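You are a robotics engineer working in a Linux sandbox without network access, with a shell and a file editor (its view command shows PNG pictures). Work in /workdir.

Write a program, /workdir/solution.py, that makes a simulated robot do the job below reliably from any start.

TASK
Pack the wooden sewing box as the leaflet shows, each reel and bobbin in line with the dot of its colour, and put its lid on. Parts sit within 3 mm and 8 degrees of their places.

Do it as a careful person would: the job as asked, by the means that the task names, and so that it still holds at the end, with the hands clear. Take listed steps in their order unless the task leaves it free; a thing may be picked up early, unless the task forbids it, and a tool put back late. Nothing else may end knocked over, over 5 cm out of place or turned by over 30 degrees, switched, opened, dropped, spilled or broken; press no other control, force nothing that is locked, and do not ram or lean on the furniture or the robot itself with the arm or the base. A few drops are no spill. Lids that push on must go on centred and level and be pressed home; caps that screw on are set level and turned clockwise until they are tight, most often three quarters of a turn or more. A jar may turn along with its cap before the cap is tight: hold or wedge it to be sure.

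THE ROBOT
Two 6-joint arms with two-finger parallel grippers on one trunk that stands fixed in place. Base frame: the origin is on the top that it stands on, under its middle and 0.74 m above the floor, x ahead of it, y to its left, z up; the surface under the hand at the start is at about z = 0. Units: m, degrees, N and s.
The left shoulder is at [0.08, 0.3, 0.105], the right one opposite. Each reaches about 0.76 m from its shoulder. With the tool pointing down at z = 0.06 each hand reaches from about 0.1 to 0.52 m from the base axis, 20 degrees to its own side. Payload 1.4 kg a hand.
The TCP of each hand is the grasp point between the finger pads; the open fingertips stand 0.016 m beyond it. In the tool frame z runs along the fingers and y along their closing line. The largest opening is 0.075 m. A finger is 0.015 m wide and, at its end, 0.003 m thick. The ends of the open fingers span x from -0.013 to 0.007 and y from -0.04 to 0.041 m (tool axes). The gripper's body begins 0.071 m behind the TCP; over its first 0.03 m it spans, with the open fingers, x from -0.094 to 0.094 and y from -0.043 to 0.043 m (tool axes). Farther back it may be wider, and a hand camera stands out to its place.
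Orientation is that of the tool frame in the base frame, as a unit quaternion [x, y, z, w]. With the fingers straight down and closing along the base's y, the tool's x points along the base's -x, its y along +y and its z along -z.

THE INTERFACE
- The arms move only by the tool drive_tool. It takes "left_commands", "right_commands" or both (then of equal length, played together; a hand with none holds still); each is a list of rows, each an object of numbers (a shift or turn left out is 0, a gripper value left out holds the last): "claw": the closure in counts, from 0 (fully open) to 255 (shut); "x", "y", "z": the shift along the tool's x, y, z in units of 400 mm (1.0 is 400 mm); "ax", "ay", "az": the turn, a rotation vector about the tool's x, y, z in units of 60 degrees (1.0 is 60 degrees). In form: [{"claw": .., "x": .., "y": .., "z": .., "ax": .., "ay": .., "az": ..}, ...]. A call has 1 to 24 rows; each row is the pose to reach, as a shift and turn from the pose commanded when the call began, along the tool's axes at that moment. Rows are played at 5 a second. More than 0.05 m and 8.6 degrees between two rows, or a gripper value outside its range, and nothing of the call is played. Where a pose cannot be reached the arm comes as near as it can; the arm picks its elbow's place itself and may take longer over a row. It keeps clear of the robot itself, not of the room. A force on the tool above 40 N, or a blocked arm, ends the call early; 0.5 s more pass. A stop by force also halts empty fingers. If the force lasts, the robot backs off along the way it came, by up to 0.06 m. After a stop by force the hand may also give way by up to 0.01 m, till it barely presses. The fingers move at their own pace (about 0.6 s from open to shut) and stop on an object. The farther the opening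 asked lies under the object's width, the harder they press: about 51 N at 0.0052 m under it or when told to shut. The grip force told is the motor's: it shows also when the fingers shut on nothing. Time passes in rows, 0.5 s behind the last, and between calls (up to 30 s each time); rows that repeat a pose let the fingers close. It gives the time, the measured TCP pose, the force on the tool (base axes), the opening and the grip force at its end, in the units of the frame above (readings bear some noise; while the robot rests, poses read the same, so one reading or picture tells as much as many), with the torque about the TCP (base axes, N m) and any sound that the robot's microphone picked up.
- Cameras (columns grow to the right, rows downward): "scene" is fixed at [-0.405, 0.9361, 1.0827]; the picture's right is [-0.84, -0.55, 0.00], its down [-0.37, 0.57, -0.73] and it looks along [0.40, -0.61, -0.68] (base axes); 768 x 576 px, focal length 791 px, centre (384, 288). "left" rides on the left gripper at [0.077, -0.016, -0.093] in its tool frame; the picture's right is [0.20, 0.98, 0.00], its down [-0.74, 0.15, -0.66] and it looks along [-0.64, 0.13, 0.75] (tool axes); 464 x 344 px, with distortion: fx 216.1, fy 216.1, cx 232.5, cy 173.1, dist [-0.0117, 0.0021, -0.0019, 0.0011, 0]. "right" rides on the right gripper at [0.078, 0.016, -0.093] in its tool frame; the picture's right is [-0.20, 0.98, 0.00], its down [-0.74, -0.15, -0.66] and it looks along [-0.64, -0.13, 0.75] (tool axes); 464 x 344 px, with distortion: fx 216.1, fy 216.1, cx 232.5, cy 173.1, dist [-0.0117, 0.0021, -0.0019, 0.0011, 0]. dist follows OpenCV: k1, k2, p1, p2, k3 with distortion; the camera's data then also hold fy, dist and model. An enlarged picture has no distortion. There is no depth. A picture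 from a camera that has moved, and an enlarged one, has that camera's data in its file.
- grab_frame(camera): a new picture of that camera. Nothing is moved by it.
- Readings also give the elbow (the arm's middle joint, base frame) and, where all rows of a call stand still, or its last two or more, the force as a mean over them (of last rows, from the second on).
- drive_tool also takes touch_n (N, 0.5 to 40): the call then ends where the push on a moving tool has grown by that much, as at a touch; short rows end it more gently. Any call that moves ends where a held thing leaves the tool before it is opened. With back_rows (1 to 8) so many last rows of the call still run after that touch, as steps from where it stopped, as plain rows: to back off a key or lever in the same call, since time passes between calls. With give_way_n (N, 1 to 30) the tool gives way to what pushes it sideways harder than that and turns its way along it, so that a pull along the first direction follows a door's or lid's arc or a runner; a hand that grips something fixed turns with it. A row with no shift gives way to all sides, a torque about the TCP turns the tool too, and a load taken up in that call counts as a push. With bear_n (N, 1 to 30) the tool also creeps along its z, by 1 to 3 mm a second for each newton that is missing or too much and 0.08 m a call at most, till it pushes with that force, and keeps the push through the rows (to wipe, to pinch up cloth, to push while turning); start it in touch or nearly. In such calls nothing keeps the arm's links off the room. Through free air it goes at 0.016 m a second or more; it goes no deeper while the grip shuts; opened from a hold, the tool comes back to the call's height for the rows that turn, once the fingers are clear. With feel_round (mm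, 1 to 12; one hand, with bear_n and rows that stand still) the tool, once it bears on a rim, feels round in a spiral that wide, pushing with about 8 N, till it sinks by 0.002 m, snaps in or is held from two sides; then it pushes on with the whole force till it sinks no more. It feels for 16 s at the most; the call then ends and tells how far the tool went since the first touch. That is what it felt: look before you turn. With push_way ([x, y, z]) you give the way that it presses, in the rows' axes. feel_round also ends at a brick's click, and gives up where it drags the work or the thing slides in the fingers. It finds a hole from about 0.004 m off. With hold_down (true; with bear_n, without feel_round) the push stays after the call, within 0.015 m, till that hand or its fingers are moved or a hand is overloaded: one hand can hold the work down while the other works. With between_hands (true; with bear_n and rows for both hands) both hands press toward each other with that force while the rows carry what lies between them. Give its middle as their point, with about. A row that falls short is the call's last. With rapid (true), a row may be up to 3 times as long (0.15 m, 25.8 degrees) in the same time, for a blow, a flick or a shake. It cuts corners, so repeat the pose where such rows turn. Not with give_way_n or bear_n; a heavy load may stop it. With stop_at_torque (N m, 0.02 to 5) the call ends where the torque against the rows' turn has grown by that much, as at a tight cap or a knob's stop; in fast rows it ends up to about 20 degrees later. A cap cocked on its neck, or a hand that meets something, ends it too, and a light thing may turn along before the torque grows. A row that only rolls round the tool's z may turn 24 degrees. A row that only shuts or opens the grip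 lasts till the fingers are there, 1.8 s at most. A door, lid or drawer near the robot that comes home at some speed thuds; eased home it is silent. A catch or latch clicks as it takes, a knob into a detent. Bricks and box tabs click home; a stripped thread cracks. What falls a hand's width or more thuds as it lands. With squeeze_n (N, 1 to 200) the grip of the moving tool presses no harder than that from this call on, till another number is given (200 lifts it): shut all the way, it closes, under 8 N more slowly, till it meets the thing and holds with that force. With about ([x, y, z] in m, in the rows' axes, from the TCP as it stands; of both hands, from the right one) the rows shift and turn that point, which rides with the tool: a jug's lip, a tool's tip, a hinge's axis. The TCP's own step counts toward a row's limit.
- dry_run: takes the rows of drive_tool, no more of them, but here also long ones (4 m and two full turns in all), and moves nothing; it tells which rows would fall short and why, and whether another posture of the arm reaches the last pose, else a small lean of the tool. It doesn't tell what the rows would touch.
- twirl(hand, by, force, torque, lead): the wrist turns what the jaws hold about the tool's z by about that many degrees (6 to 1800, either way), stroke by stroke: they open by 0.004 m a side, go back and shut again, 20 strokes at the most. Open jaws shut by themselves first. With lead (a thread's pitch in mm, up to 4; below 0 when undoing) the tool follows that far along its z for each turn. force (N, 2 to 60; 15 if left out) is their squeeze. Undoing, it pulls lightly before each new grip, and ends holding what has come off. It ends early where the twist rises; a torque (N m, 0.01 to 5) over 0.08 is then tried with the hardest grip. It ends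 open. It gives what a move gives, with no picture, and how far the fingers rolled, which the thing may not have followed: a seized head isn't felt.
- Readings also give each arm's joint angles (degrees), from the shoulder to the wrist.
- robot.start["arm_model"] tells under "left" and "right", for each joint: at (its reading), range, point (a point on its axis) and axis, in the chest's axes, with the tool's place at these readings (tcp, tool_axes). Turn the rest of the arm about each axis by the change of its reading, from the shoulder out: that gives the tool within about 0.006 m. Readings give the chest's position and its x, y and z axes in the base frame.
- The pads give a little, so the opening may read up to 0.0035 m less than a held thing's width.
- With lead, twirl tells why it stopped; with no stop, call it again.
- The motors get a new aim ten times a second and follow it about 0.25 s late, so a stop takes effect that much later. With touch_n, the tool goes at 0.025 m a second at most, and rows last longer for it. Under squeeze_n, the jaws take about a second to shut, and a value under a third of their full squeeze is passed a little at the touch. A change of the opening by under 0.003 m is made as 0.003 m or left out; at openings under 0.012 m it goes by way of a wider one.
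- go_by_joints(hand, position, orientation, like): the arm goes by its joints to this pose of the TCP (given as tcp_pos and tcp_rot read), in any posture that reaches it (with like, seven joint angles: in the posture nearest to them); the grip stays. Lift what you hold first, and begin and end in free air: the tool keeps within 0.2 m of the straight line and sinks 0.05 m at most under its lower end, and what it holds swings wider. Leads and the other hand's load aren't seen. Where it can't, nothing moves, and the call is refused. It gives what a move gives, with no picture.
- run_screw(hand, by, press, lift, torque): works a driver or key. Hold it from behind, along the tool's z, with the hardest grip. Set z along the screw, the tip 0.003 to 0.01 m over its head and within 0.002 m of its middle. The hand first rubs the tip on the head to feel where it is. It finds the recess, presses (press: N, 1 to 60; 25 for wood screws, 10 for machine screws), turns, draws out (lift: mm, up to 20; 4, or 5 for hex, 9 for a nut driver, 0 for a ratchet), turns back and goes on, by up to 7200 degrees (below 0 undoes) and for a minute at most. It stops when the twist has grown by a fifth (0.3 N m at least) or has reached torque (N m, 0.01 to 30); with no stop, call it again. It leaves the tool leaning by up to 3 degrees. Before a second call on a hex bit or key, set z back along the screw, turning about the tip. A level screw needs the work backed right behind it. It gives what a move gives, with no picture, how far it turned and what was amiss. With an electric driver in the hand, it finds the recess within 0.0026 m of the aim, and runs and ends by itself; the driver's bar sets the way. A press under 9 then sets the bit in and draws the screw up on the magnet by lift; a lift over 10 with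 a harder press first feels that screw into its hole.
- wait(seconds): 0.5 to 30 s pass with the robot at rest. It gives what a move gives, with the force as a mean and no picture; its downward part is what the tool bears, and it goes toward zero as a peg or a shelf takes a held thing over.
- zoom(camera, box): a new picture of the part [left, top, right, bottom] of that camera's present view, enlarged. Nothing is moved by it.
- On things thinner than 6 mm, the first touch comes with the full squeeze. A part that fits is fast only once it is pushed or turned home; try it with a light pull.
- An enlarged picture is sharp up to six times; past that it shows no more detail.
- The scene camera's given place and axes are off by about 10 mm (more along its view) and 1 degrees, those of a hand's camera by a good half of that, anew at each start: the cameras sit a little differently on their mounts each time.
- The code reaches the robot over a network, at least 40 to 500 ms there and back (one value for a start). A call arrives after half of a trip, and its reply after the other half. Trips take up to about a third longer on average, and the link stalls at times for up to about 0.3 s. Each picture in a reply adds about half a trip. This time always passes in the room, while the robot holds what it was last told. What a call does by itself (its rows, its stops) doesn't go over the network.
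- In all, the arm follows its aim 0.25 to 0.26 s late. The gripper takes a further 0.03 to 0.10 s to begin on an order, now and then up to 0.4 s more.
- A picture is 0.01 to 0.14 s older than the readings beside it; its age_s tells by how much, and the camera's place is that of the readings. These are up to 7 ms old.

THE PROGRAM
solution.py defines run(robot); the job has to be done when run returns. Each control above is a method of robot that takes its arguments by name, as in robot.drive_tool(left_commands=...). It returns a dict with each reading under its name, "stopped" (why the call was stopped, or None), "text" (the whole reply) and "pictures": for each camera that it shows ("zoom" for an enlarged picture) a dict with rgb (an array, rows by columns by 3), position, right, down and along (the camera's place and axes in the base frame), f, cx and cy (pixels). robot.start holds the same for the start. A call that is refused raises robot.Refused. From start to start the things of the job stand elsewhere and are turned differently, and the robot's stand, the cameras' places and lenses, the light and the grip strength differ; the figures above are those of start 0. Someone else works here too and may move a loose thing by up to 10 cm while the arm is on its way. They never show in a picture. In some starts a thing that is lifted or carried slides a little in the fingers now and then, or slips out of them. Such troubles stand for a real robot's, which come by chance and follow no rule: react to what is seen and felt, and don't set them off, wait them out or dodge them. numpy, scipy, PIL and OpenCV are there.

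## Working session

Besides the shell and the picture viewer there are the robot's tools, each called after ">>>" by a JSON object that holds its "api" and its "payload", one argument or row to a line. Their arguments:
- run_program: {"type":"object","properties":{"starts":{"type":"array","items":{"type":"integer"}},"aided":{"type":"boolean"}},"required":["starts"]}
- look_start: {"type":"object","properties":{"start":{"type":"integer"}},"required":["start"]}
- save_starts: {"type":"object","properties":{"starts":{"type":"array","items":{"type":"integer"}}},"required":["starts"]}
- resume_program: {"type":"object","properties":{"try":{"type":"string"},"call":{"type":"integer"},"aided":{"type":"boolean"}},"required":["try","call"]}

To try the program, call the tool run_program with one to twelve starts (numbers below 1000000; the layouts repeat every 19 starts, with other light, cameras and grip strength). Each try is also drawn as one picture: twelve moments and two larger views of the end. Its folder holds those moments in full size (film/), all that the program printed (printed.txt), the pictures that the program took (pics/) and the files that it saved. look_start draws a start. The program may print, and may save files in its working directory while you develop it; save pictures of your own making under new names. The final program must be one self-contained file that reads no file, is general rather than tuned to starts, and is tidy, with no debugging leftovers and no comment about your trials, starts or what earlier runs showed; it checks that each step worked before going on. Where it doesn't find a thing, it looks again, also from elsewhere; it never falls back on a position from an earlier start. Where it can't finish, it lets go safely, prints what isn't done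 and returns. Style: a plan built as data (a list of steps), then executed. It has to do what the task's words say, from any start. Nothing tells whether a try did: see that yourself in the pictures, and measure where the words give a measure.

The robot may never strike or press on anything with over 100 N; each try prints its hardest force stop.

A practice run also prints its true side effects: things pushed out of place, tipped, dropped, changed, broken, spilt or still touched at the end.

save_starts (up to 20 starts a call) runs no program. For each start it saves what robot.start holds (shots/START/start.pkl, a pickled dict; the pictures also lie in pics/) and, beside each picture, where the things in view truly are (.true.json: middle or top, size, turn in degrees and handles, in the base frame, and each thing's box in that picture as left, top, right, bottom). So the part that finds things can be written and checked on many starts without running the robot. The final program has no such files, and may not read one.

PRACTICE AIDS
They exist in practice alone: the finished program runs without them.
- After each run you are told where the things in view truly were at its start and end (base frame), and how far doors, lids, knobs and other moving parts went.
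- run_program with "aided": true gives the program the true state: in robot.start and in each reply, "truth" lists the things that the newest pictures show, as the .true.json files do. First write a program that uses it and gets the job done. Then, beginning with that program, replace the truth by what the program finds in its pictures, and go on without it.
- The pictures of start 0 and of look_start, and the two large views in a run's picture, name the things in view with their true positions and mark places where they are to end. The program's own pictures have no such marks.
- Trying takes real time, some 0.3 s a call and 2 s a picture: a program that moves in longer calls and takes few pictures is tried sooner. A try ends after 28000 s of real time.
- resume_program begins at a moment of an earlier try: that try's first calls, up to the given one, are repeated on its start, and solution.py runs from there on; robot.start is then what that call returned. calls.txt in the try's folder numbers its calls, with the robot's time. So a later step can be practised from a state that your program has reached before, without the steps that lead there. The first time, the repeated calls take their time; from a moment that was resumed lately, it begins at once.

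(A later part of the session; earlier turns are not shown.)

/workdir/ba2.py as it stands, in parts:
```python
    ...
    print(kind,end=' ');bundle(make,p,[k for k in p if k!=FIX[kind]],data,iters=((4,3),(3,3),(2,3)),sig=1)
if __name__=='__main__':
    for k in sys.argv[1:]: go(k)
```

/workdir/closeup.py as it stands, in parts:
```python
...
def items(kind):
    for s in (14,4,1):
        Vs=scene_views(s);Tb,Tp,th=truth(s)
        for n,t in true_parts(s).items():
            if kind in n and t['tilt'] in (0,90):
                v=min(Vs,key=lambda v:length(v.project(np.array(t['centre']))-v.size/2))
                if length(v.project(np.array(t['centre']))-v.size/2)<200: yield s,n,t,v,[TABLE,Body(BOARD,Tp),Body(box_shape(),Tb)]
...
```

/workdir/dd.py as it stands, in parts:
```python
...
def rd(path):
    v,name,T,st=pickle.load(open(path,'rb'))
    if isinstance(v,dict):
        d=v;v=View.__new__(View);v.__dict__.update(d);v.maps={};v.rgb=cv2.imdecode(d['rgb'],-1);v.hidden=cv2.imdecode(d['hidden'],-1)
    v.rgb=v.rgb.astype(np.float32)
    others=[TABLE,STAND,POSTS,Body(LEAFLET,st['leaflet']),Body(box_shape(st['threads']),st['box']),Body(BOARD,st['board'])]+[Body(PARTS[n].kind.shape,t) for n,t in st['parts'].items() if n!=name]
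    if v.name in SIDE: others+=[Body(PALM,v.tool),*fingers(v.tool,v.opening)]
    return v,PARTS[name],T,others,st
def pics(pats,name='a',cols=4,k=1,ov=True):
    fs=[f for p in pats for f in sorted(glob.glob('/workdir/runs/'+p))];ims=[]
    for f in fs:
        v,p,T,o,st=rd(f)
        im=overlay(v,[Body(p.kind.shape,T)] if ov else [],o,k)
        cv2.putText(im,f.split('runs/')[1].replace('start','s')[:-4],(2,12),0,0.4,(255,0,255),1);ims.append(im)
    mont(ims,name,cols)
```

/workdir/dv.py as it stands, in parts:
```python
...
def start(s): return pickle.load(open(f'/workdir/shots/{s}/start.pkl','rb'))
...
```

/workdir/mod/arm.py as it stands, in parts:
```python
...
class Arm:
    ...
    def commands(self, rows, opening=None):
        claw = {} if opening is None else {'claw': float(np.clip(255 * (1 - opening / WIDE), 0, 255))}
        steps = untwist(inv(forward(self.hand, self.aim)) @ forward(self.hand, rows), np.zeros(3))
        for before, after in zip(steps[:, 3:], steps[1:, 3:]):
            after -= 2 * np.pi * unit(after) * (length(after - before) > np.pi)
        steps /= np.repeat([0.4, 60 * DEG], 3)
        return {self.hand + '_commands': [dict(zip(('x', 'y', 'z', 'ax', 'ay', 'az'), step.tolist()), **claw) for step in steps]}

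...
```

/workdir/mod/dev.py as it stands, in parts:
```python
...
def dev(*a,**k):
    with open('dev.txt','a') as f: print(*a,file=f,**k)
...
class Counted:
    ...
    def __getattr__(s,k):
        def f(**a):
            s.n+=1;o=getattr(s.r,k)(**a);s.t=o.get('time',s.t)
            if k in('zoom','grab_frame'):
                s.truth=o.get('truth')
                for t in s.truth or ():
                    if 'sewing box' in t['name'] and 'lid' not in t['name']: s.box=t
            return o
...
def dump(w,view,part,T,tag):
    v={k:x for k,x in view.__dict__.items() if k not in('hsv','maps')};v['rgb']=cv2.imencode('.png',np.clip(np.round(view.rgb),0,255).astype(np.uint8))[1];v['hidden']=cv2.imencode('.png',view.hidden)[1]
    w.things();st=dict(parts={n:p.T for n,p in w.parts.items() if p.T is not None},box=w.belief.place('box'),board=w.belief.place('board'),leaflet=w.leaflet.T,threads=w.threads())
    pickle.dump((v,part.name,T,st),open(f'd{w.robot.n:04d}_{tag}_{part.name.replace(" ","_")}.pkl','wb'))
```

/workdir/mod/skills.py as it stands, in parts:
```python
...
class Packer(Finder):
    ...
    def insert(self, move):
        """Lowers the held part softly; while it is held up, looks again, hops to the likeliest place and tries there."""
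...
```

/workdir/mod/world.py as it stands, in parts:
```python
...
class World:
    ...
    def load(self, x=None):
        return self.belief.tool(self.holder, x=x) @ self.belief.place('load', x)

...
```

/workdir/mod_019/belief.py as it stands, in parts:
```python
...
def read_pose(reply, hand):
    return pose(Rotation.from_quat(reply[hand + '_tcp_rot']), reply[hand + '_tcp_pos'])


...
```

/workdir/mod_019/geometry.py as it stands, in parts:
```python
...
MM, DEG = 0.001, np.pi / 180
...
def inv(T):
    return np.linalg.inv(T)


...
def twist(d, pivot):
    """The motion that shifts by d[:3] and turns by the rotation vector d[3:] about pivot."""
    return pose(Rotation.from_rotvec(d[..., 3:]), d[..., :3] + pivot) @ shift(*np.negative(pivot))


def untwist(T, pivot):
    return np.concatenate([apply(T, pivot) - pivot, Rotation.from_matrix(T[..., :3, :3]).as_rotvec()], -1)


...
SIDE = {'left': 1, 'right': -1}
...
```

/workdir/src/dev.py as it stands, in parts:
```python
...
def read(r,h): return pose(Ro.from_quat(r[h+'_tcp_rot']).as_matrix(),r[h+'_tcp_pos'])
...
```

```bash
cd /workdir; cat mod/skills.py mod/job.py
```

```text
from search import *

# ---------------------------------------------------------------- taking and placing

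SQUEEZE, HOPS, HOVER = 40, 14, 3 * MM


def turned(cov, T):
    """The covariance of a twist, given in the axes of pose T, in the outer axes."""
    R = block_diag(T[:3, :3], T[:3, :3])
    return R @ cov @ R.T


def alike(A, B):
    d = untwist(A @ inv(B), B[:3, 3])
    return length(d[:3]) < 8 * MM and length(d[3:]) < 10 * DEG


class Hunch:
    """Where a seat may truly be, as shifts and a turn from where it is seen, after the places where the part did not go in."""

    def __init__(self, part):
        self.half, self.play = part.kind.shape.hi[1::-1] * (not part.kind.round), np.array(part.play) * MM
        steps = np.array(list(itertools.product(range(-9, 10), range(-9, 10), range(-4, 5) if self.half.any() else [0])))
        self.spots, self.odds = steps * (0.5 * MM, 0.5 * MM, 0.3 * DEG), (1 + dot(steps ** 2, 1 / np.array([16, 16, 6]))) ** -4

    def enters(self, spot):
        off = np.abs(spot[..., None, :] - self.spots)
        return 0.5 - 0.5 * np.tanh((off[..., :2] + off[..., 2:] * self.half - self.play).max(-1) / (0.5 * MM))

    def best(self):
        spots = self.spots[np.argsort(-self.odds)[:150]]
        return spots[(self.enters(spots) @ self.odds).argmax()]

    def rule_out(self, spot):
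        self.odds *= 1 - 0.8 * self.enters(spot)


class Packer(Finder):
    """Takes parts and sets them down under the hands' cameras. perch is the hand that works low down and its pose above."""

    perch, width = None, 0.0

    def router(self, part, goal, *without):
        return Router(self.belief, self.terrain(part, *without), part.kind, goal, part.T)

    def approach(self, move, opening=None):
        """Brings the tool to where it can come straight down; tells whether it could."""
        if not np.isfinite(move.cost):
            raise NoWay('no grip fits')
        self.perch, above = None, shift(z=move.lift) @ move.tool
        self.park(*set(SIDE) - {move.hand})
        try:
            self.travel(move.hand, self.belief.joints(move.hand, above), opening, [self.belief.joints(move.hand, move.tool)])
        except NoWay:
            dev('  no way')
            self.belief.shunned[move.hand].append((self.belief.joints(move.hand, move.tool), 20))
            return False
        self.arms[move.hand].home_in(above, opening)
        self.perch = move.hand, above[Z, 3]
        return True

    def withdraw(self):
        if self.perch:
            (hand, height), self.perch = self.perch, None
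            tool = self.arms[hand].tool
            self.arms[hand].rise(shift(z=max(height - tool[Z, 3], MM)) @ tool)

    def close_up(self, camera, body):
        return self.picture(camera, body.centre + 1.5 * (body.corners - body.centre), 4.5)

    def sight(self, view, part, near, far):
        """Where a view shows a part: near its place, unless it fits clearly better farther off."""
        others = self.scenery(view, part)
        near, far = (Sighting(view, part.body, others, part.kind.colour, cov) for cov in (near, far))
        dev('   ', *(f'{s.match:.2f}/{s.score:.2f}' for s in (near, far)), f'seen {near.seen:.2f}', end='')
        return far if far.score + 0.5 * far.match > near.score + 0.5 * near.match + 0.08 else near

    # ------------------------------------------------------------ taking

    def study(self, part, hand):
        """Looks at a part from close by, and tells how far above its ground it seems to be."""
        view = self.picture(hand)
        self.align(view)
        self.review(view, part)
        view, shape = self.close_up(hand, part.body), part.kind.shape
        sighting = self.sight(view, part, spread((1.5, 1.5, 1), 1), spread((4, 4, 1.5), (4, 4, 4)))
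        T, tilt = sighting.T, np.arccos(min(abs(sighting.T[Z, Z]), 1))
        dev(' study', (T - part.T)[:3, 3] / MM, f'tilt {tilt / DEG:.1f}', true_off(self, view, part, T))
        dump(self, view, part, part.T, 'study')  # dev
        if sighting.match + sighting.score < 0.9 or sighting.seen < 0.2:
            if part.vouched:
                return 0.0
            part.lost = True
            raise Trouble(f'the {part.name} is not seen where it was')
        centre, level = apply(T, shape.centre), min(tilt, 90 * DEG - tilt) < 5 * DEG
        if tilt < 5 * DEG or part.kind.round:
            heading, pitch = T[:2, X if tilt < 5 * DEG else Z], np.arccos(np.clip(T[Z, Z], -1, 1))
            pitch = np.round(pitch / (90 * DEG)) * 90 * DEG if level else pitch
            T = shift(*centre) @ turn(Z, np.arctan2(*heading[::-1])) @ turn(Y, pitch) @ shift(*-shape.centre)
        above = apply(T, shape.points)[:, Z].min() - self.ground(centre)
        above *= level and abs(above) < 4 * MM
        part.T = shift(z=-above) @ T
        return above

    def take(self, part, goal):
        move = self.router(part, goal).take(part.T)
        for _ in range(6):
            if not self.approach(move, move.opening):
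                move = self.router(part, goal).take(part.T)
                continue
            above = self.study(part, move.hand)
            last, move = move, self.router(part, goal).take(part.T, nearness=2.0)
            dev('  take', move.hand, f'cost {move.cost:.1f} room {move.room / MM:.1f} above {above / MM:.1f}')
            if move.hand == last.hand and alike(move.tool, last.tool):
                break
        else:
            raise Trouble(f'no grip on the {part.name}')
        arm, tool, part.vouched = self.arms[move.hand], shift(z=above) @ move.tool, False
        arm.home_in(shift(z=move.lift - 4 * MM) @ tool, move.opening)
        self.perch = move.hand, tool[Z, 3] + move.lift
        lag = arm.glide(tool)
        dev('  down', (arm.tool - tool)[:3, 3] / MM, arm.sag / DEG)
        if MM < abs(lag) < 4 * MM:
            lag = arm.glide(shift(z=-0.7 * lag) @ tool) - 0.7 * lag
            dev('  down', (arm.tool - tool)[:3, 3] / MM)
        if lag < 4 * MM:
            grip = inv(arm.tool) @ shift(z=above) @ part.T
            arm.grip(0, squeeze_n=SQUEEZE)
            dev('  grip', f'{arm.opening / MM:.1f}', move.width / MM)
            if -4.5 * MM < arm.opening - move.width < 1.5 * MM:
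                self.held, self.holder, self.width = part, move.hand, move.width
                self.belief.put('load', shift(y=-apply(grip, part.kind.shape.centre)[Y]) @ grip, spread(0, 0))
                self.withdraw()
                return self.check_load()
            arm.grip(move.opening)
        self.belief.shunned[move.hand].append((arm.q, 3))
        raise Trouble(f'the fingers missed the {part.name}')

    def check_load(self):
        """Measures how the held part sits in the fingers; it may have slid. Returns the way from the camera to it."""
        part, tool = self.held, self.arms[self.holder].tool
        view = self.close_up(self.holder, Body(part.kind.shape, self.load()))
        sighting = self.sight(view, part, turned(spread((1.5, 0.6, 1.5), 0.8), tool), turned(spread((4, 0.6, 4), (1.5, 6, 1.5)), tool))
        dump(self, view, part, part.T, 'load')  # dev
        d = untwist(inv(view.tool) @ sighting.T @ inv(part.T) @ view.tool, apply(inv(view.tool), part.body.centre))  # dev
        dev(' load', d[:3] / MM, d[3:] / DEG)
        if sighting.quality > 0.45:
            self.belief.put('load', inv(view.tool) @ sighting.T, spread(0, 0))
        return part.body.centre - view.eye

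    # ------------------------------------------------------------ placing

    def put(self, goal):
        """Brings the held part to its seat at goal, or to a stop on the way."""
        part, arm, router = self.held, self.arms[self.holder], self.router(self.held, goal)
        move = router.put(arm.hand, self.belief.place('load'), self.width)
        for _ in range(6):
            dev('  put', f'cost {move.cost:.1f} room {move.room / MM:.1f}', move.final, move.T[:3, 3] / MM if move.hand else '')
            if not self.approach(move):
                move = router.put(arm.hand, self.belief.place('load'), self.width)
                continue
            if move.final:
                self.watch()
            else:
                self.check_load()
            last, move = move, router.put(arm.hand, self.belief.place('load'), self.width, nearness=2.0)
            if move.final == last.final and alike(move.tool, last.tool):
                break
        else:
            raise Trouble(f'no way to set the {part.name} down')
        if move.final:
            self.insert(move)
        else:
            arm.glide(shift(z=4 * MM) @ move.tool)
            lag = arm.glide(shift(z=-3 * MM) @ move.tool, 2 * MM)
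            dev('  stop', lag / MM)
        arm.ease()
        arm.grip(move.opening)
        self.held, part.packed, part.T = None, move.final, move.T
        self.withdraw()
        if move.final:
            self.inspect(part, arm.hand)

    def watch(self):
        """Looks at the box and at the part held over it; the lid hides the box from the hand's camera."""
        part, hand = self.held, self.holder
        view = self.picture(hand) if part.kind.shape is not LID else self.close_up('scene', self.landmark('box'))
        for mm in (0.7, 6):
            self.belief.loosen('box', spread((mm, mm, 0), (0, 0, mm / 3.5)))
            if (score := self.align(view).get('box', 0)) >= 0.45:
                break
        else:
            dump(self, view, part, part.T, 'nobox')  # dev
            raise Trouble('the box is not seen where it was')
        dev(f'    box {score:.2f}' + '!' * (mm > 1), true_off(self, view, part, self.load()), end='')
        if view.name == hand:
            return self.check_load()
        sighting = self.sight(view, part, spread((2, 2, 0.7), (0.4, 0.4, 0.5)), spread((5, 5, 1.5), (2, 2, 1.5)))
        dump(self, view, part, part.T, 'lid')  # dev
        dev(' lid', untwist(sighting.T @ inv(part.T), part.T[:3, 3]) / np.repeat([MM, DEG], 3))
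        if sighting.quality > 0.45:
            self.belief.put('load', inv(self.arms[hand].tool) @ sighting.T, spread(0, 0))
        return part.body.centre - view.eye

    def over(self, move, height, spot=(0, 0, 0)):
        """The tool's pose that holds the part so high over its seat, shifted and turned by spot."""
        grip, goal = self.belief.place('load'), self.goal(self.held)
        return goal @ shift(*spot[:2], height) @ turn(Z, spot[2]) @ inv(goal) @ self.held.kind.nearest(goal, move.tool @ grip) @ inv(grip)

    def off_seat(self, move):
        """How far the held part is shifted and turned from its seat, and how high above it the highest corner of its foot is."""
        goal, kind = self.goal(self.held), self.held.kind
        T = inv(goal) @ self.arms[self.holder].tool @ inv(self.over(move, 0)) @ goal
        corners = kind.shape.corners * (1, 1, 0) * 0.9 * (not kind.round)
        return np.r_[T[:2, 3], np.arctan2(T[Y, X], T[X, X])], apply(T, corners)[:, Z].max()

    def insert(self, move):
        """Lowers the held part softly; while it is held up, looks again, hops to the likeliest place and tries there."""
        part, arm, catch, hunch = self.held, self.arms[self.holder], self.held.catch * MM, Hunch(self.held)
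        if part.kind.shape is DIVIDER:
            self.duck_in(move)
        arm.home_in(self.over(move, catch + HOVER))
        self.watch()
        for _ in range(HOPS):
            spot = hunch.best()
            for _ in range(3):
                arm.home_in(self.over(move, catch + HOVER, spot))
                off = np.abs(self.off_seat(move)[0] - spot)
                dev('  hover', spot / (MM, MM, DEG), (self.off_seat(move)[0] - spot) / (MM, MM, DEG), f'{(self.off_seat(move)[1] - catch) / MM:.1f}')
                if (off[:2] + off[2] * hunch.half < 0.65 * hunch.play).all():
                    break
            if self.lower(move, spot):
                return
            ray = self.watch()
            rest = catch - self.off_seat(move)[1]
            if abs(rest) < 3.5 * MM:
                self.belief.put('load', inv(arm.tool) @ shift(*0.8 * rest * ray / ray[Z]) @ self.load(), spread(0, 0))
            dev('  BLOCKED', self.off_seat(move)[0] / (MM, MM, DEG), f'rest {rest / MM:.1f}')
            hunch.rule_out(self.off_seat(move)[0])
            arm.rise(shift(z=catch + 2 * HOVER + max(rest, 0) - self.off_seat(move)[1]) @ arm.tool)
        raise Trouble(f'the {part.name} does not go in')

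    def duck_in(self, move):
        """Takes the divider past the box's rim turned aside, where it has room at both ends."""
        arm, low = self.arms[self.holder], self.held.catch * MM + 2 * HOVER
        spot = max([(0, 0, 16 * DEG), (0, 0, -16 * DEG)], key=lambda s: joint_room(self.belief.joints(arm.hand, self.over(move, low, s))))
        arm.home_in(self.over(move, (RIM - FLOOR) * MM + 2 * HOVER, spot))
        if arm.glide(self.over(move, low, spot), 3 * MM) > 3.5 * MM:
            raise Trouble('the divider is caught on the rim')
        arm.glide(self.over(move, low))

    def lower(self, move, spot):
        """Lowers the held part in short steps and, once it is in, presses it home; tells whether it is."""
        part, arm, catch = self.held, self.arms[self.holder], self.held.catch * MM
        for height in (*np.arange(catch - 5 * MM, MM, -9 * MM), -2 * MM):
            lag = arm.glide(self.over(move, height, spot), 2.5 * MM if height > catch - 8 * MM else 4 * MM)
            dev('  in', f'{height / MM:.1f} lag {lag / MM:.1f}', self.off_seat(move)[0] / (MM, MM, DEG), f'{self.off_seat(move)[1] / MM:.1f}', arm.force)
            if lag > 2.5 * MM:
                break
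        if self.off_seat(move)[1] > catch - (1.2 if part.tight else 2.5) * MM:
            return False
        for force in (12, 19, 26) if part.tight else (5,):
            if self.off_seat(move)[1] > (-9 if force == 12 else 1.5) * MM:
                arm.press(self.over(move, 0, self.off_seat(move)[0]), self.goal(part)[:3, 3], force)
                dev('  after', f'{self.off_seat(move)[1] / MM:.1f}')
        return self.off_seat(move)[1] < min(0.55 * catch, 6 * MM)

    # ------------------------------------------------------------ checking

    def verdict(self, part, view):
        """Whether a view shows a packed part on its seat (None if it doesn't tell), and where it does show it."""
        sighting = self.sight(view, part, spread((0.5, 0.5, 0.7), 1), spread((1.5, 1.5, 3.5), (5, 5, 2)))
        off, tilt = apply(sighting.T, part.kind.shape.centre) - part.body.centre, angle_between(sighting.T[:3, Z], part.T[:3, Z])
        dev(' seat', part.name, off / MM, f'tilt {tilt / DEG:.1f}', true_off(self, view, part, part.T))
        if sighting.seen < 0.3:
            return None, part.T
        return sighting.match + sighting.score > 0.8 and length(off) < 2.8 * MM and tilt < 7 * DEG, sighting.T

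    def inspect(self, part, hand):
        """Looks whether a part is on its seat, if need be from other sides too; if not, it counts as loose again."""
        against = []
        for side in (None, 0.8, -0.8):
            views = self.glimpse(part.body.centre, side, 0.13) if side else [self.picture(hand)]
            for view in views:
                if not side:
                    self.align(view)
                self.things()
                view = self.close_up(view.name, part.body)
                dump(self, view, part, part.T, 'seat')  # dev
                seated, T = self.verdict(part, view)
                if seated:
                    return
                against += [T] * (seated is not None)
            if len(against) > 1:
                break
        if against:
            part.packed, part.T = False, against[-1]
            raise Trouble(f'the {part.name} is not on its seat')
from skills import *

# ---------------------------------------------------------------- the job

TRIES = 12


class Job(Packer):
    """Carries out the steps of the plan. due holds the parts that belong in the box by now, step by step."""

    def __init__(self, robot):
        super().__init__(robot)
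        self.due = []

    def effort(self, part):
        return 30 if part.lost else min(self.router(part, self.goal(part)).take(part.T).cost, 60)

    def pack(self, *names):
        """Packs some parts, the handiest first, after any earlier one that has come off its seat."""
        if names and (parts := [self.parts[name] for name in names]) not in self.due:
            self.due.append(parts)
        while loose := next(filter(None, ([part for part in step if not part.packed] for step in self.due)), None):
            if self.held:
                part = self.held
            else:
                part = loose[0] if len(loose) == 1 else min(loose, key=lambda p: self.effort(p) + 10 * max(p.tries - 2, 0))
            part.tries += 1
            dev(part.name, self.robot.n, round(self.robot.t), clock())
            if part.tries > TRIES:
                raise Hopeless(f'the {part.name} could not be packed')
            if not self.held:
                if part.lost:
                    self.hunt(part)
                try:
                    self.take(part, self.goal(part))
                except NoWay:
                    self.take(self.blocker(part), None)
            self.put(self.goal(self.held) if self.held in loose else None)
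            keep(self, f'state{self.robot.n}')  # dev

    def blocker(self, part):
        """The neighbour without which a part could be gripped."""
        for other in self.neighbours(part, 0.1):
            if np.isfinite(self.router(part, self.goal(part), other).take(part.T).cost):
                dev('  blocker', other.name)
                return other
        part.lost = True
        raise Trouble(f'no grip fits the {part.name}')

    def check_box(self):
        """Looks over everything in the box, and packs again what is not on its seat."""
        self.pack()
        doubtful = [part for step in self.due for part in step]
        for side in (0, 0.9, -0.9):
            for view in self.glimpse(self.belief.place('box')[:3, 3], side, 0.2) if doubtful else ():
                self.things()
                dump(self, view, doubtful[0], doubtful[0].T, 'all')  # dev
                doubtful = [part for part in doubtful if not self.verdict(part, view)[0]]
        for part in doubtful:
            for view in self.glimpse(part.body.centre, 0, 0.13):
                self.inspect(part, view.name)

    def recover(self):
        """After a mishap: sees whether the load is still there, lifts the hand clear and looks for the box and the board."""
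        if self.held:
            arm = self.arms[self.holder]
            arm.grip(None)
            if arm.opening < max(self.width - 5 * MM, 2 * MM):
                self.things()
                self.held.lost, self.held = True, None
        self.withdraw()
        if self.surveyed:
            self.check_landmarks()

    def rest(self):
        """Sets down what is still held, and takes the hands clear."""
        if self.held:
            self.put(None)
        self.withdraw()
        self.park(*SIDE)

    def carry_out(self, step):
        """Does a step, recovering from mishaps on the way; tells whether it got done."""
        for attempt in range(step.attempts):
            try:
                if attempt:
                    self.recover()
                step.action(self, *step.parts)
                return True
            except Trouble as trouble:
                print(f'{step.title}: {trouble}')
                dev('TROUBLE', trouble, self.robot.n)
                if isinstance(trouble, Hopeless):
                    break
        return False


class Hopeless(Trouble):
    """Trying again has not helped."""


@dataclasses.dataclass
class Step:
    title: str
    action: callable
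    parts: tuple = ()
    attempts: int = 20


PLAN = [
    Step('get ready', Job.wake, attempts=3),
    Step('find the box', Job.find_box, attempts=3),
    Step('find the parts', Job.find_parts, attempts=3),
    Step('put the reels on their pegs', Job.pack, tuple(f'{thread} reel' for thread in THREADS)),
    Step('put the bobbins on their pins', Job.pack, tuple(f'{thread} bobbin' for thread in THREADS)),
    Step('put the tape measure in its ring', Job.pack, ('tape measure',)),
    Step('put in the pincushion, the thimble and the chalk', Job.pack, ('pincushion', 'thimble', 'chalk')),
    Step('put in the needle tube', Job.pack, ('needle tube',)),
    Step('slide the divider in', Job.pack, ('divider',)),
    Step('check the packed box', Job.check_box),
    Step('put the lid on', Job.pack, ('lid',)),
]
FINISH = Step('take the hands clear', Job.rest, attempts=3)


def run(robot):
    robot = Counted(robot)  # dev
    job, left = Job(robot), list(PLAN)
    left = resume(job, left)  # dev
    while left and job.carry_out(left[0]):
        left.pop(0)
        if job.surveyed: keep(job, f'state{robot.n}')  # dev
    if not job.carry_out(FINISH):
        left.append(FINISH)
    print('Not done: ' + '; '.join(step.title for step in left) if left else 'The sewing box is packed and its lid is on.')
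    dev('END', [step.title for step in left], robot.n, robot.t, clock())
```

```bash
cd /workdir; head -c 1500 runs/020_start12/calls.txt; echo; grep -B2 -A1 LAG runs/020_start12/dev.txt | cut -c1-130 | head -70; cat build.py; cat dd.py
```

```text
1 2.3 s drive_tool
2 4.6 s drive_tool
3 5.3 s dry_run
4 8.7 s drive_tool
5 9.4 s dry_run
6 11.7 s drive_tool
7 12.2 s zoom
8 12.9 s zoom
9 13.7 s grab_frame
10 14.8 s dry_run
11 17.6 s drive_tool
12 18.0 s zoom
13 19.6 s zoom
14 21.2 s zoom
15 22.5 s dry_run
16 25.7 s drive_tool
17 26.1 s zoom
18 27.5 s dry_run
19 28.8 s drive_tool
20 29.6 s dry_run
21 33.2 s drive_tool
22 36.7 s drive_tool
23 37.1 s grab_frame
24 38.4 s dry_run
25 39.7 s drive_tool
26 40.4 s dry_run
27 43.1 s drive_tool
28 43.5 s grab_frame
29 44.5 s dry_run
30 48.1 s drive_tool
31 48.6 s zoom
32 49.9 s dry_run
33 52.0 s drive_tool
34 52.5 s zoom
35 53.6 s dry_run
36 55.7 s drive_tool
37 56.2 s zoom
38 57.3 s dry_run
39 59.7 s drive_tool
40 60.1 s zoom
41 61.2 s dry_run
42 63.6 s drive_tool
43 64.1 s zoom
44 65.2 s dry_run
45 67.7 s drive_tool
46 68.2 s zoom
47 69.1 s dry_run
48 71.4 s drive_tool
49 72.1 s dry_run
50 75.0 s drive_tool
51 75.5 s grab_frame
52 76.6 s dry_run
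53 81.6 s drive_tool
54 82.3 s dry_run
55 84.7 s drive_tool
56 85.2 s grab_frame
57 86.4 s dry_run
58 87.7 s drive_tool
59 88.5 s dry_run
60 90.5 s drive_tool
61 90.9 s grab_frame
62 92.0 s dry_run
63 95.3 s drive_tool
64 95.8 s grab_frame
65 113.1 s dry_run
66 116.5 s drive_tool
67 117.4 s dry_run
68 121.2 s drive_tool
69 125.0 s drive_tool
70 127.3 s drive_tool
71 127.8 s grab_frame
72 128.6 s zoom
73 131.8 s drive_tool
74 133.6 s drive_tool
75 135.0 s drive_tool
76 136.8 s drive_tool
77 138.6 s drive_tool
78 139.0 s zoom
79 141.1 s dry_
  LAG [-2.  -0.4 -0.2  0.9  1.3 -0.9] [ 0.7 -1.   0.1]
dots ('white', 'black', 'red', 'blue', 'yellow') [0 1 2 3 4]
  LAG [ 1.4  0.2 -0.   0.3 -0.6  0.6] [-1.8  0.2 -1.9]
  LAG [-8.5 -0.1  0.3 -0.9  4.4 -5.4] [ 0.2 -1.3  1.1]
TROUBLE the right arm did not get there 36
  LAG [ 3.4 -0.5 -0.   0.4 -0.8  1.2] [-1.2  0.2 -0.5]
  LAG [ 8.3  0.   0.1 -0.9 -5.5  7. ] [ 1.2 -0.5  0.8]
TROUBLE the right arm did not get there 42
  LAG [ 0.2  0.9 -1.8  0.7 -0.2  0.3] [-1.4  3.4 -1.5]
chalk 64 95 157
  LAG [-4.6 -0.   0.4 -0.8  2.4 -3.5] [ 0.3  0.7 -0.6]
  LAG [ 0.5 -0.3  2.1  0.1 -0.3  0.1] [ 0.2 -0.6  1.3]
    0.86/0.85 0.86/0.88 seen 0.89 study [ 0.3  0.3 -0.5] tilt 0.3 TRUE [1.7 1.1 0.7] t0
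--
    0.99/0.84 0.99/0.85 seen 0.73 load [-2.   0.6 -0.1] [ 0.6 -0.8  0. ]
  put cost 1.2 room 2.7 True [230.1 153.6   8.6]
  LAG [ 2.1  0.2  0.3 -0.1 -0.7  1.1] [-1.1  1.   1.3]
    box 0.82 TRUE [-1.6 -2.   1.3] t1    0.15/0.81 0.15/0.79 seen 0.48 load [0.5 0.1 0.8] [-0.4 -0.2 -0.1]
--
    0.97/0.45 0.97/0.45 seen 0.91 load [ 0.7 -0.2 -0.9] [-0.6  0.5  0. ]
  put cost 1.1 room 3.3 True [233.8  86.2  26.6]
  LAG [-0.2 -0.5  1.7 -0.9  0.2  0.1] [-1.4 -2.6 -1. ]
    box 0.78 TRUE [ 0.4 -0.6 -0.9] t1    0.97/0.45 0.97/0.45 seen 0.91 load [-0.1  0.1  0.1] [ 0.1 -0.3  0. ]
--
    0.96/0.65 0.96/0.66 seen 1.00 seat thimble [-0.9 -0.9 -0. ] tilt 0.2 TRUE [-0.5 -1.1 -0.6] t0
pincushion 129 228 406
  LAG [ 3.2  0.1  0.9 -0.8 -1.1  2.5] [0.6 0.3 0.5]
    0.88/0.53 0.91/0.58 seen 1.00 study [-0.8 -0.7  1. ] tilt 0.6 TRUE [ 2.8 -0.8 -1.4] t0
--
  down [ 1.9 -0.3  4.3] [ 0.1  0.2 -0.4  0.1  0.1  0.1]
TROUBLE the fingers missed the pincushion 139
  LAG [-0.3 -0.7  1.5 -0.9 -0.2 -0.3] [ 0.4 -0.4  0.5]
  landmark box 0.84
  landmark board 0.93
pincushion 144 263 455
  LAG [-1.7 -0.3  0.2  0.5  0.2 -0.8] [-1.1  0.  -0.8]
  review white bobbin 0.23 [0. 0. 0.]
--
  stop 6.862774894228731
pincushion 167 312 546
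  LAG [-5.9 -0.7  0.3 -0.5  4.4 -5.2] [-0.3  1.2 -2.3]
TROUBLE the right arm did not get there 169
--
    0.79/0.72 0.79/0.65 seen 0.65 study [-0.7 -0.9  0.1] tilt 0.5 
  take right cost 0.6 room 21.4 above -0.6
  LAG [-0.   0.3 -1.4  0.7  0.1 -0.2] [ 0.2 -0.2  1.3]
  down [-0.2  2.   0.7] [-0.8 -0.4 -0.1 -0.1 -0.5 -0.2]
--
  BLOCKED [-5.   0.3 -0.1] rest -2.1
  hover [ 0.  -0.5  0. ] [-4.2  1.3  0. ] 7.0
  LAG [ 0.1  0.1 -0.5  1.3 -0.4  0.2] [-0.2  0.   0.4]
  hover [ 0.  -0.5  0. ] [-4.   1.7  0.3] 3.2
--
  pressed 5 [-0.9 -1.  -1. ] [-0.4  1.   2.9]
  after 0.1
  LAG [ 0.   0.5 -0.2 -1.5  0.6 -0.3] [-2.2 -4.9 -2.4]
    0.48/0.86 0.49/0.86 seen 0.53 seat divider [-0.1 -0.   0.1] tilt 0.3 
  LAG [-0.3 -0.3  1.3 -1.   0.2 -0. ] [3.7 4.8 2.5]
    0.33/0.00 0.33/0.00 seen 0.03 seat pincushion [0. 0. 0.] tilt 0.0 TRUE [ 1.3 -0.4 -1.3] t0
--
    0.58/0.97 0.58/0.97 seen 0.40 seat pincushion [0.7 0.1 1.3] tilt 0.1 TRUE [ 1.3 -0.4 -1.3] t0
lid 307 561 1007
  LAG [ 5.1 -0.6  0.2 -0.7 -3.1  3.9] [0.3 0.9 2. ]
TROUBLE the right arm did not get there 309
--
  landmark board 0.92
lid 311 567 1017
  LAG [-4.3 -0.1 -0.2  0.1  2.6 -3.2] [ 0.1 -0.7  1.1]
    0.82/0.61 0.81/0.72 seen 0.36 study [-2.4  3.4  3.5] tilt 1.1 
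--
"""build.py [dev] [ONLY=(...)] [RESUME=(run,n)]: joins mod/*.py into solution.py"""
import re,sys
DEV='dev' in sys.argv;out=[]
for m in 'geometry shapes vision belief'.split()+['dev']*DEV+'arm planner world search skills job'.split():
    text=open(f'/workdir/mod/{m}.py').read()
    if m=='dev': text+=''.join(a+'\n' for a in sys.argv if '=' in a)
    lines=[l for l in text.split('\n') if not re.match(r'from \w+ import \*',l)]
    if not DEV: lines=[l for l in lines if not l.endswith('# dev') and not l.strip().startswith('dev(')]
    out.append('\n'.join(lines).strip('\n'))
head=open('/workdir/mod/head.txt').read()
open('/workdir/solution.py','w').write(head+'\n\n\n'.join(out)+'\n')
compile(open('/workdir/solution.py').read(),'solution.py','exec');print(sum(o.count('\n') for o in out),'lines')
from dv import *
from world import make_parts
PARTS={p.name:p for p in make_parts()}
def rd(path):
    v,name,T,st=pickle.load(open(path,'rb'))
        d=v;v=View.__new__(View);v.__dict__.update(d);v.maps={};v.rgb=cv2.imdecode(d['rgb'],-1);v.hidden=cv2.imdecode(d['hidden'],-1)
    v.rgb=v.rgb.astype(np.float32)
    others=[TABLE,STAND,POSTS,Body(LEAFLET,st['leaflet']),Body(box_shape(st['threads']),st['box']),Body(BOARD,st['board'])]+[Body(PARTS[n].kind.shape,t) for n,t in st['parts'].items() if n!=name]
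    if v.name in SIDE: others+=[Body(PALM,v.tool),*fingers(v.tool,v.opening)]
    return v,PARTS[name],T,others,st
def pics(pats,name='a',cols=4,k=1,ov=True):
    fs=[f for p in pats for f in sorted(glob.glob('/workdir/runs/'+p))];ims=[]
    for f in fs:
        v,p,T,o,st=rd(f)
        im=overlay(v,[Body(p.kind.shape,T)] if ov else [],o,k)
        cv2.putText(im,f.split('runs/')[1].replace('start','s')[:-4],(2,12),0,0.4,(255,0,255),1);ims.append(im)
    mont(ims,name,cols)
```

```bash
cd /workdir; python - <<'E'
import re
s=open('mod/dev.py').read()
s=s.replace("""            s.n+=1;o=getattr(s.r,k)(**a);s.t=o.get('time',s.t)
""","""            s.n+=1;o=getattr(s.r,k)(**a);s.t=o.get('time',s.t)
            if k in('drive_tool','wait'):
                with open('log.pkl','ab') as fl: pickle.dump((s.n,a,{x:y for x,y in o.items() if x not in('pictures','truth')}),fl)
""")
open('mod/dev.py','w').write(s)
E
python build.py dev "ONLY=('xxx',)"; python -c "
import json;d=json.load(open('/workdir/start0/pics/000_scene.true.json')) if __import__('os').path.exists('/workdir/start0/pics/000_scene.true.json') else None
print(str(d)[:600])"; ls shots | head -3; ls pics | head -3
```

```text
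2094 lines
None
0
1
10
```

>>> {"api": "run_program", "payload": {
  "starts": [12],
  "aided": true
}}

```text
start 12: the program ran to its end; ended at 101 s after 54 calls; force stops 0; side effects: none; picture: runs/021_start12/film.png
truly, at the start (base frame, m): wooden sewing box middle [0.332, 0.1, 0.034], turned -176.0 degrees; cotton reel middle [0.435, -0.196, 0.028], turned -90.0 degrees; plastic bobbin middle [0.264, -0.093, 0.012], turned 89.0 degrees; cotton reel middle [0.375, -0.258, 0.028], turned -90.0 degrees; plastic bobbin middle [0.328, -0.038, 0.009], turned -42.0 degrees; cotton reel middle [0.435, -0.072, 0.028], turned -90.0 degrees; plastic bobbin middle [0.287, -0.264, 0.012], turned 164.0 degrees; cotton reel middle [0.439, -0.147, 0.028], turned 54.0 degrees; plastic bobbin middle [0.214, -0.062, 0.006], turned -1.0 degrees; cotton reel middle [0.435, -0.258, 0.028], turned -90.0 degrees; plastic bobbin middle [0.514, -0.298, 0.006], turned -179.0 degrees; pink tape measure middle [0.075, -0.114, 0.009], turned -21.0 degrees; green pincushion middle [0.315, -0.196, 0.026], turned -90.0 degrees; brass thimble middle [0.363, -0.165, 0.017], turned -21.0 degrees; purple needle tube middle [0.52, -0.24, 0.026], turned -94.0 degrees; blue marking chalk middle [0.375, -0.072, 0.026], turned -90.0 degrees
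truly, at the end (base frame, m): wooden sewing box middle [0.332, 0.1, 0.034], turned -176.0 degrees; cotton reel middle [0.435, -0.196, 0.028], turned -90.0 degrees; plastic bobbin middle [0.264, -0.093, 0.012], turned 89.0 degrees; cotton reel middle [0.375, -0.258, 0.028], turned -90.0 degrees; plastic bobbin middle [0.328, -0.038, 0.009], turned -42.0 degrees; cotton reel middle [0.435, -0.072, 0.028], turned -90.0 degrees; plastic bobbin middle [0.287, -0.264, 0.012], turned 164.0 degrees; cotton reel middle [0.439, -0.147, 0.028], turned 54.0 degrees; plastic bobbin middle [0.214, -0.062, 0.006], turned -1.0 degrees; cotton reel middle [0.435, -0.258, 0.028], turned -90.0 degrees; plastic bobbin middle [0.514, -0.298, 0.006], turned -179.0 degrees; pink tape measure middle [0.075, -0.114, 0.009], turned -21.0 degrees; green pincushion middle [0.315, -0.196, 0.026], turned -90.0 degrees; brass thimble middle [0.363, -0.165, 0.017], turned -21.0 degrees; purple needle tube middle [0.52, -0.24, 0.026], turned -94.0 degrees; blue marking chalk middle [0.375, -0.072, 0.026], turned -90.0 degrees
The sewing box is packed and its lid is on.
```

```bash
cd /workdir; export OMP_NUM_THREADS=1; cat > lg.py <<'E'
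import sys,pickle;sys.path.insert(0,'/workdir/mod')
from belief import *
np.set_printoptions(precision=1,suppress=True,linewidth=200)
def log(run):
    f=open(f'/workdir/runs/{run}/log.pkl','rb');out=[]
    while True:
        try: out.append(pickle.load(f))
        except EOFError: return out
def chain(run):
    st=pickle.load(open(f'/workdir/runs/{run}/start.pkl','rb'));A={h:read_pose(st,h) for h in SIDE};t=0
    for n,a,o in log(run):
        for h in SIDE:
            if h+'_commands' in a:
                r=a[h+'_commands'][-1];A[h]=A[h]@twist(np.array([r[k] for k in('x','y','z','ax','ay','az')])*np.repeat([.4,60*DEG],3),np.zeros(3))
                yield n,h,a,o,A[h],read_pose(o,h)
if __name__=='__main__':
    for n,h,a,o,A,M in chain(sys.argv[1]):
        d=untwist(M@inv(A),A[:3,3])
        print(n,h[0],len(a[h+'_commands']),f"{o['time']:.1f}",M[:3,3]/MM,'q',np.array(o[h+'_joint angles']).round(),'d',d[:3]/MM,d[3:]/DEG)
E
python lg.py 021_start12; grep LAG runs/021_start12/dev.txt
```

```text
1 l 7 2.3 [374.4 295.2 220.5] q [ 1.  5.  0. 76. 79. 90.  0.] d [-1.  -0.7 -1.2] [ 0.1  0.4 -0.2]
2 r 7 4.7 [ 373.8 -295.9  225.5] q [ 0.  7.  0. 74. 82. 89.  0.] d [ 0.6  0.4 -2.7] [0.  0.6 0.3]
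4 l 12 8.8 [ 98.  450.1 141.3] q [-75. -35.   0. 125.  70.  90.  -0.] d [-0.8 -0.3  1.2] [-0.4  0.3 -0.1]
6 r 7 12.2 [ 158.  -299.5  199.1] q [  0. -59.   0. 120.  79.  90.  -0.] d [3.1 1.8 0.2] [0.1 0.4 0.7]
11 l 9 18.2 [136.9 581.5 228.9] q [-75.   0.   0.  80.  80.  89.   0.] d [ 0.3 -0.6  0.2] [ 0.3 -0.3 -0.1]
16 l 11 26.3 [-165.2  488.1  229.5] q [-140.    1.    0.   79.   80.   90.   -0.] d [-0.4  1.3  0.4] [ 0.1 -0.  -0.5]
19 r 2 29.8 [ 153.9 -300.9  200.3] q [  1. -60.   0. 120.  80.  91.   1.] d [ 2.9  0.5 -0.4] [0.  0.1 0. ]
21 l 13 34.2 [238.8 518.  196.9] q [-50.  -2.   0.  90.  75.  90.  -0.] d [-4.3 -3.1  2.1] [-0.4  0.2  0. ]
22 l 13 37.7 [282.6 135.2 159.1] q [36. -3.  0. 99. 68. 90.  0.] d [ 0.6 -0.2 -0.3] [-0.3  0.3  0.1]
25 r 2 40.9 [ 153.5 -298.4  199.4] q [  3. -60.   0. 120.  80.  92.   2.] d [-0.1  1.1  1. ] [-0.1 -0.1 -0. ]
27 l 8 44.2 [324.4 160.8 156.6] q [ 28.   4.   0.  92.  76.  78. -53.] d [-1.6 -1.4 -0.2] [-0.2 -0.   0.2]
30 l 13 49.3 [349.6 300.7 230.8] q [-0. -0.  0. 80. 80. 90. -0.] d [-0.3 -1.2 -2.4] [-0.3  0.3 -0.7]
33 r 6 53.1 [ 352.2 -305.8  230.5] q [-1.  0.  0. 80. 80. 89. -1.] d [-1.8  1.   0.8] [-0.2 -0.1 -0. ]
36 r 6 56.9 [ 155.  -297.8  200.3] q [  2. -60.   0. 120.  80.  91.   1.] d [1.1 3.6 2.4] [0.2 0.3 0.8]
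38 l 10 60.7 [327.9 -36.9 158. ] q [52. 36.  0. 48. 81. 90.  0.] d [ 1.  -0.4  3.2] [-0.5  0.   0.1]
41 l 20 67.2 [101.5 449.9 143.1] q [-74. -35.   0. 124.  70.  91.   1.] d [ 1.8 -0.8  2.5] [-0.3  0.2 -0.1]
43 r 7 70.4 [ 211.4 -210.1  156.4] q [ 30. -24.   0. 116.  74.  89.  -1.] d [-1.5 -1.4 -2.1] [-0.3  0.  -0.3]
46 l 2 73.4 [ 98.5 450.5 141.1] q [-75. -35.   0. 125.  70.  90.  -0.] d [-0.3  0.   1.6] [-0.1  0.3  0. ]
48 r 5 76.1 [ 378.9 -219.7  155.3] q [ 12.  10.   0.  86.  73.  76. -37.] d [-1.6 -1.6 -0.7] [-0.2  0.3  0.1]
51 r 12 81.0 [ 336.5 -223.2  159.1] q [13.  1.  0. 95. 73. 94. 34.] d [ 0.7 -0.5 -0.5] [0.3 0.1 0.4]
54 r 10 101.2 [ 152.6 -300.7  198. ] q [ -4. -60.   0. 120.  80.  87.  -4.] d [ 1.8 -0.7  0.3] [-0.2 -0.3  0.5]
  LAG [-3.8  0.5 -0.1  0.   2.4 -2.9] [0.2 1.  2. ]
  LAG [ 1.4 -0.   0.2  0.  -0.6  0.8] [-1.7  0.5 -1.9]
  LAG [-2.6 -0.4  0.4 -0.1  1.2 -1.6] [ 0.3 -1.7 -1.1]
  LAG [ 0.  -0.6  1.4 -0.7 -0.2  0.2] [-2.7  2.1 -1.7]
  LAG [ 2.2  0.2 -0.7  0.2 -0.6  1. ] [-0.4 -1.  -0.2]
  LAG [ 4.5  0.3 -0.2 -0.4 -3.4  4.1] [ 0.  -0.4  2.8]
```

```bash
cd /workdir; export OMP_NUM_THREADS=1; ls runs/*/d*_lid.pkl; cat ba2.py | head -70; python - <<'E'
from dd import *
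pics(['020_start7/d*study_lid.pkl','020_start12/d*study_lid.pkl'],'a',4)
v,p,T,o,st=rd(sorted(glob.glob('runs/020_start7/d*study_lid.pkl'))[0]);print(v.truth)
E
```

```text
runs/018_start3/d0260_study_lid.pkl
runs/020_start12/d0318_study_lid.pkl
runs/020_start12/d0332_study_lid.pkl
runs/020_start12/d0346_study_lid.pkl
runs/020_start12/d0357_study_lid.pkl
runs/020_start12/d0368_study_lid.pkl
runs/020_start12/d0382_study_lid.pkl
runs/020_start12/d0394_study_lid.pkl
runs/020_start12/d0407_study_lid.pkl
runs/020_start12/d0419_study_lid.pkl
runs/020_start12/d0431_study_lid.pkl
runs/020_start12/d0440_study_lid.pkl
runs/020_start7/d0345_study_lid.pkl
runs/020_start7/d0359_study_lid.pkl
runs/020_start7/d0375_study_lid.pkl
runs/020_start7/d0389_study_lid.pkl
runs/020_start7/d0405_study_lid.pkl
runs/020_start7/d0422_study_lid.pkl
runs/020_start7/d0434_study_lid.pkl
runs/020_start7/d0448_study_lid.pkl
runs/020_start7/d0461_study_lid.pkl
runs/020_start7/d0476_study_lid.pkl
runs/020_start7/d0489_study_lid.pkl
runs/020_start7/d0494_study_lid.pkl
runs/020_start7/d0507_study_lid.pkl
from bench import *
from ba import bundle,M,G
def cushion(p,t):
    g=G(p);R=[g.r0,g.r1,g.r2,g.r3,g.r4,g.r5,g.r6];Zs=[g.h,27,30.5,34,37,39.5,g.H]
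    return lathe((0,g.c,g.R-g.c,g.R,0,'beech'),(g.c,g.h,g.R,g.R,0,'beech'),*((Zs[i],Zs[i+1],R[i],R[i+1],0,t) for i in range(6)))
M['cushion']=(cushion,dict(c=.9,R=20,h=23.5,H=41,r0=19.4,r1=19,r2=17.8,r3=15.7,r4=12.8,r5=8.8,r6=4.5))
M['bobbin']=(M['bobbin'][0],dict(f=.9,R=10.27,r=9.5,H=11.9,b=3.1))
M['tube']=(M['tube'][0],dict(ch=1,c=.9,R=8,a=24,b=28,H=52))
M['thimble']=(M['thimble'][0],dict(R=9.1,z1=2,z2=4,r2=8.5,z3=18,r3=7.6,z4=21.1,r4=6,H=22))
M['reel']=(M['reel'][0],dict(ch=1,c=.6,R=15,f=3,r=14.25,H=44,b=3.9,lo=12.5,li=4.5))
FIX=dict(bobbin='R',cushion='R',tube='H',thimble='H',reel='H',tape='R',chalk='H')
def go(kind):
    make,p=M[kind];data=[]
    for f in sorted(glob.glob(f'runs/*/d0*{kind}*.pkl')):
        if '_wide_' in f: continue
        r=one(f)
        if r[6]<.5 or r[7]<.6: continue
        v,P,T,o,st=rd(f);data.append([v,r[3],o,spread(1.5,1.5),P.kind.colour])
    print(kind,end=' ');bundle(make,p,[k for k in p if k!=FIX[kind]],data,iters=((4,3),(3,3),(2,3)),sig=1)
if __name__=='__main__':
    for k in sys.argv[1:]: go(k)
[{'name': 'wooden sewing box', 'centre': [0.294, 0.098, 0.034], 'size': [0.276, 0.19, 0.068], 'yaw': 157.0, 'tilt': 0, 'foot_top_z': [0.0, 0.068]}, {'name': 'cotton reel', 'centre': [0.434, -0.122, 0.028], 'size': [0.03, 0.03, 0.044], 'yaw': -90.0, 'tilt': 0, 'foot_top_z': [0.006, 0.05]}, {'name': 'pink tape measure', 'centre': [0.169, -0.111, 0.009], 'size': [0.048, 0.048, 0.018], 'yaw': 161.0, 'tilt': 0, 'foot_top_z': [0.0, 0.018]}, {'name': 'green pincushion', 'centre': [0.182, 0.089, 0.028], 'size': [0.04, 0.04, 0.04], 'yaw': 134.0, 'tilt': 0, 'foot_top_z': [0.008, 0.049]}, {'name': 'brass thimble', 'centre': [0.2, 0.131, 0.037], 'size': [0.018, 0.017, 0.022], 'yaw': -22.0, 'tilt': 0, 'foot_top_z': [0.026, 0.048]}, {'name': 'purple needle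 tube', 'centre': [0.389, -0.168, 0.032], 'size': [0.016, 0.016, 0.052], 'yaw': 147.0, 'tilt': 0, 'foot_top_z': [0.006, 0.058]}, {'name': 'blue marking chalk', 'centre': [0.226, 0.193, 0.028], 'size': [0.04, 0.008, 0.04], 'yaw': -23.0, 'tilt': 0, 'foot_top_z': [0.008, 0.048]}, {'name': 'wooden divider', 'centre': [0.235, 0.123, 0.033], 'size': [0.005, 0.173, 0.05], 'yaw': -23.0, 'tilt': 0, 'foot_top_z': [0.008, 0.058]}, {'name': 'sewing box lid', 'centre': [0.332, 0.413, 0.024], 'size': [0.276, 0.19, 0.036], 'yaw': -9.0, 'tilt': 0, 'foot_top_z': [0.006, 0.042]}, {'name': 'parts board', 'centre': [0.332, 0.413, 0.005], 'size': [0.24, 0.28, 0.01], 'yaw': -99.0, 'tilt': 0, 'foot_top_z': [0.0, 0.01]}, {'name': 'yellow t-shirt', 'centre': [0.362, 0.691, 0.032], 'corners': [[0.263, 0.725, 0.002], [0.433, 0.591, 0.004], [0.463, 0.64, 0.004], [0.315, 0.808, 0.008]], 'top_z': 0.111, 'own_corners': [[0.441, 0.695, 0.001], [0.369, 0.687, 0.001], [0.313, 0.789, 0.001], [0.417, 0.614, 0.001]], 'lies_open': 0.2, 'neck': [0.278, 0.714, 0.005]}, {'name': 'parts board', 'centre': [0.364, -0.215, 0.01], 'size': [0.24, 0.28, 0.02], 'yaw': -90.0, 'tilt': 0, 'foot_top_z': [0.0, 0.02]}, {'name': 'leaflet', 'centre': [0.62, 0.08, 0.133], 'size': [0.42, 0.193, 0.265], 'yaw': -90.0, 'tilt': 0, 'foot_top_z': [0.0, 0.265]}]
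```

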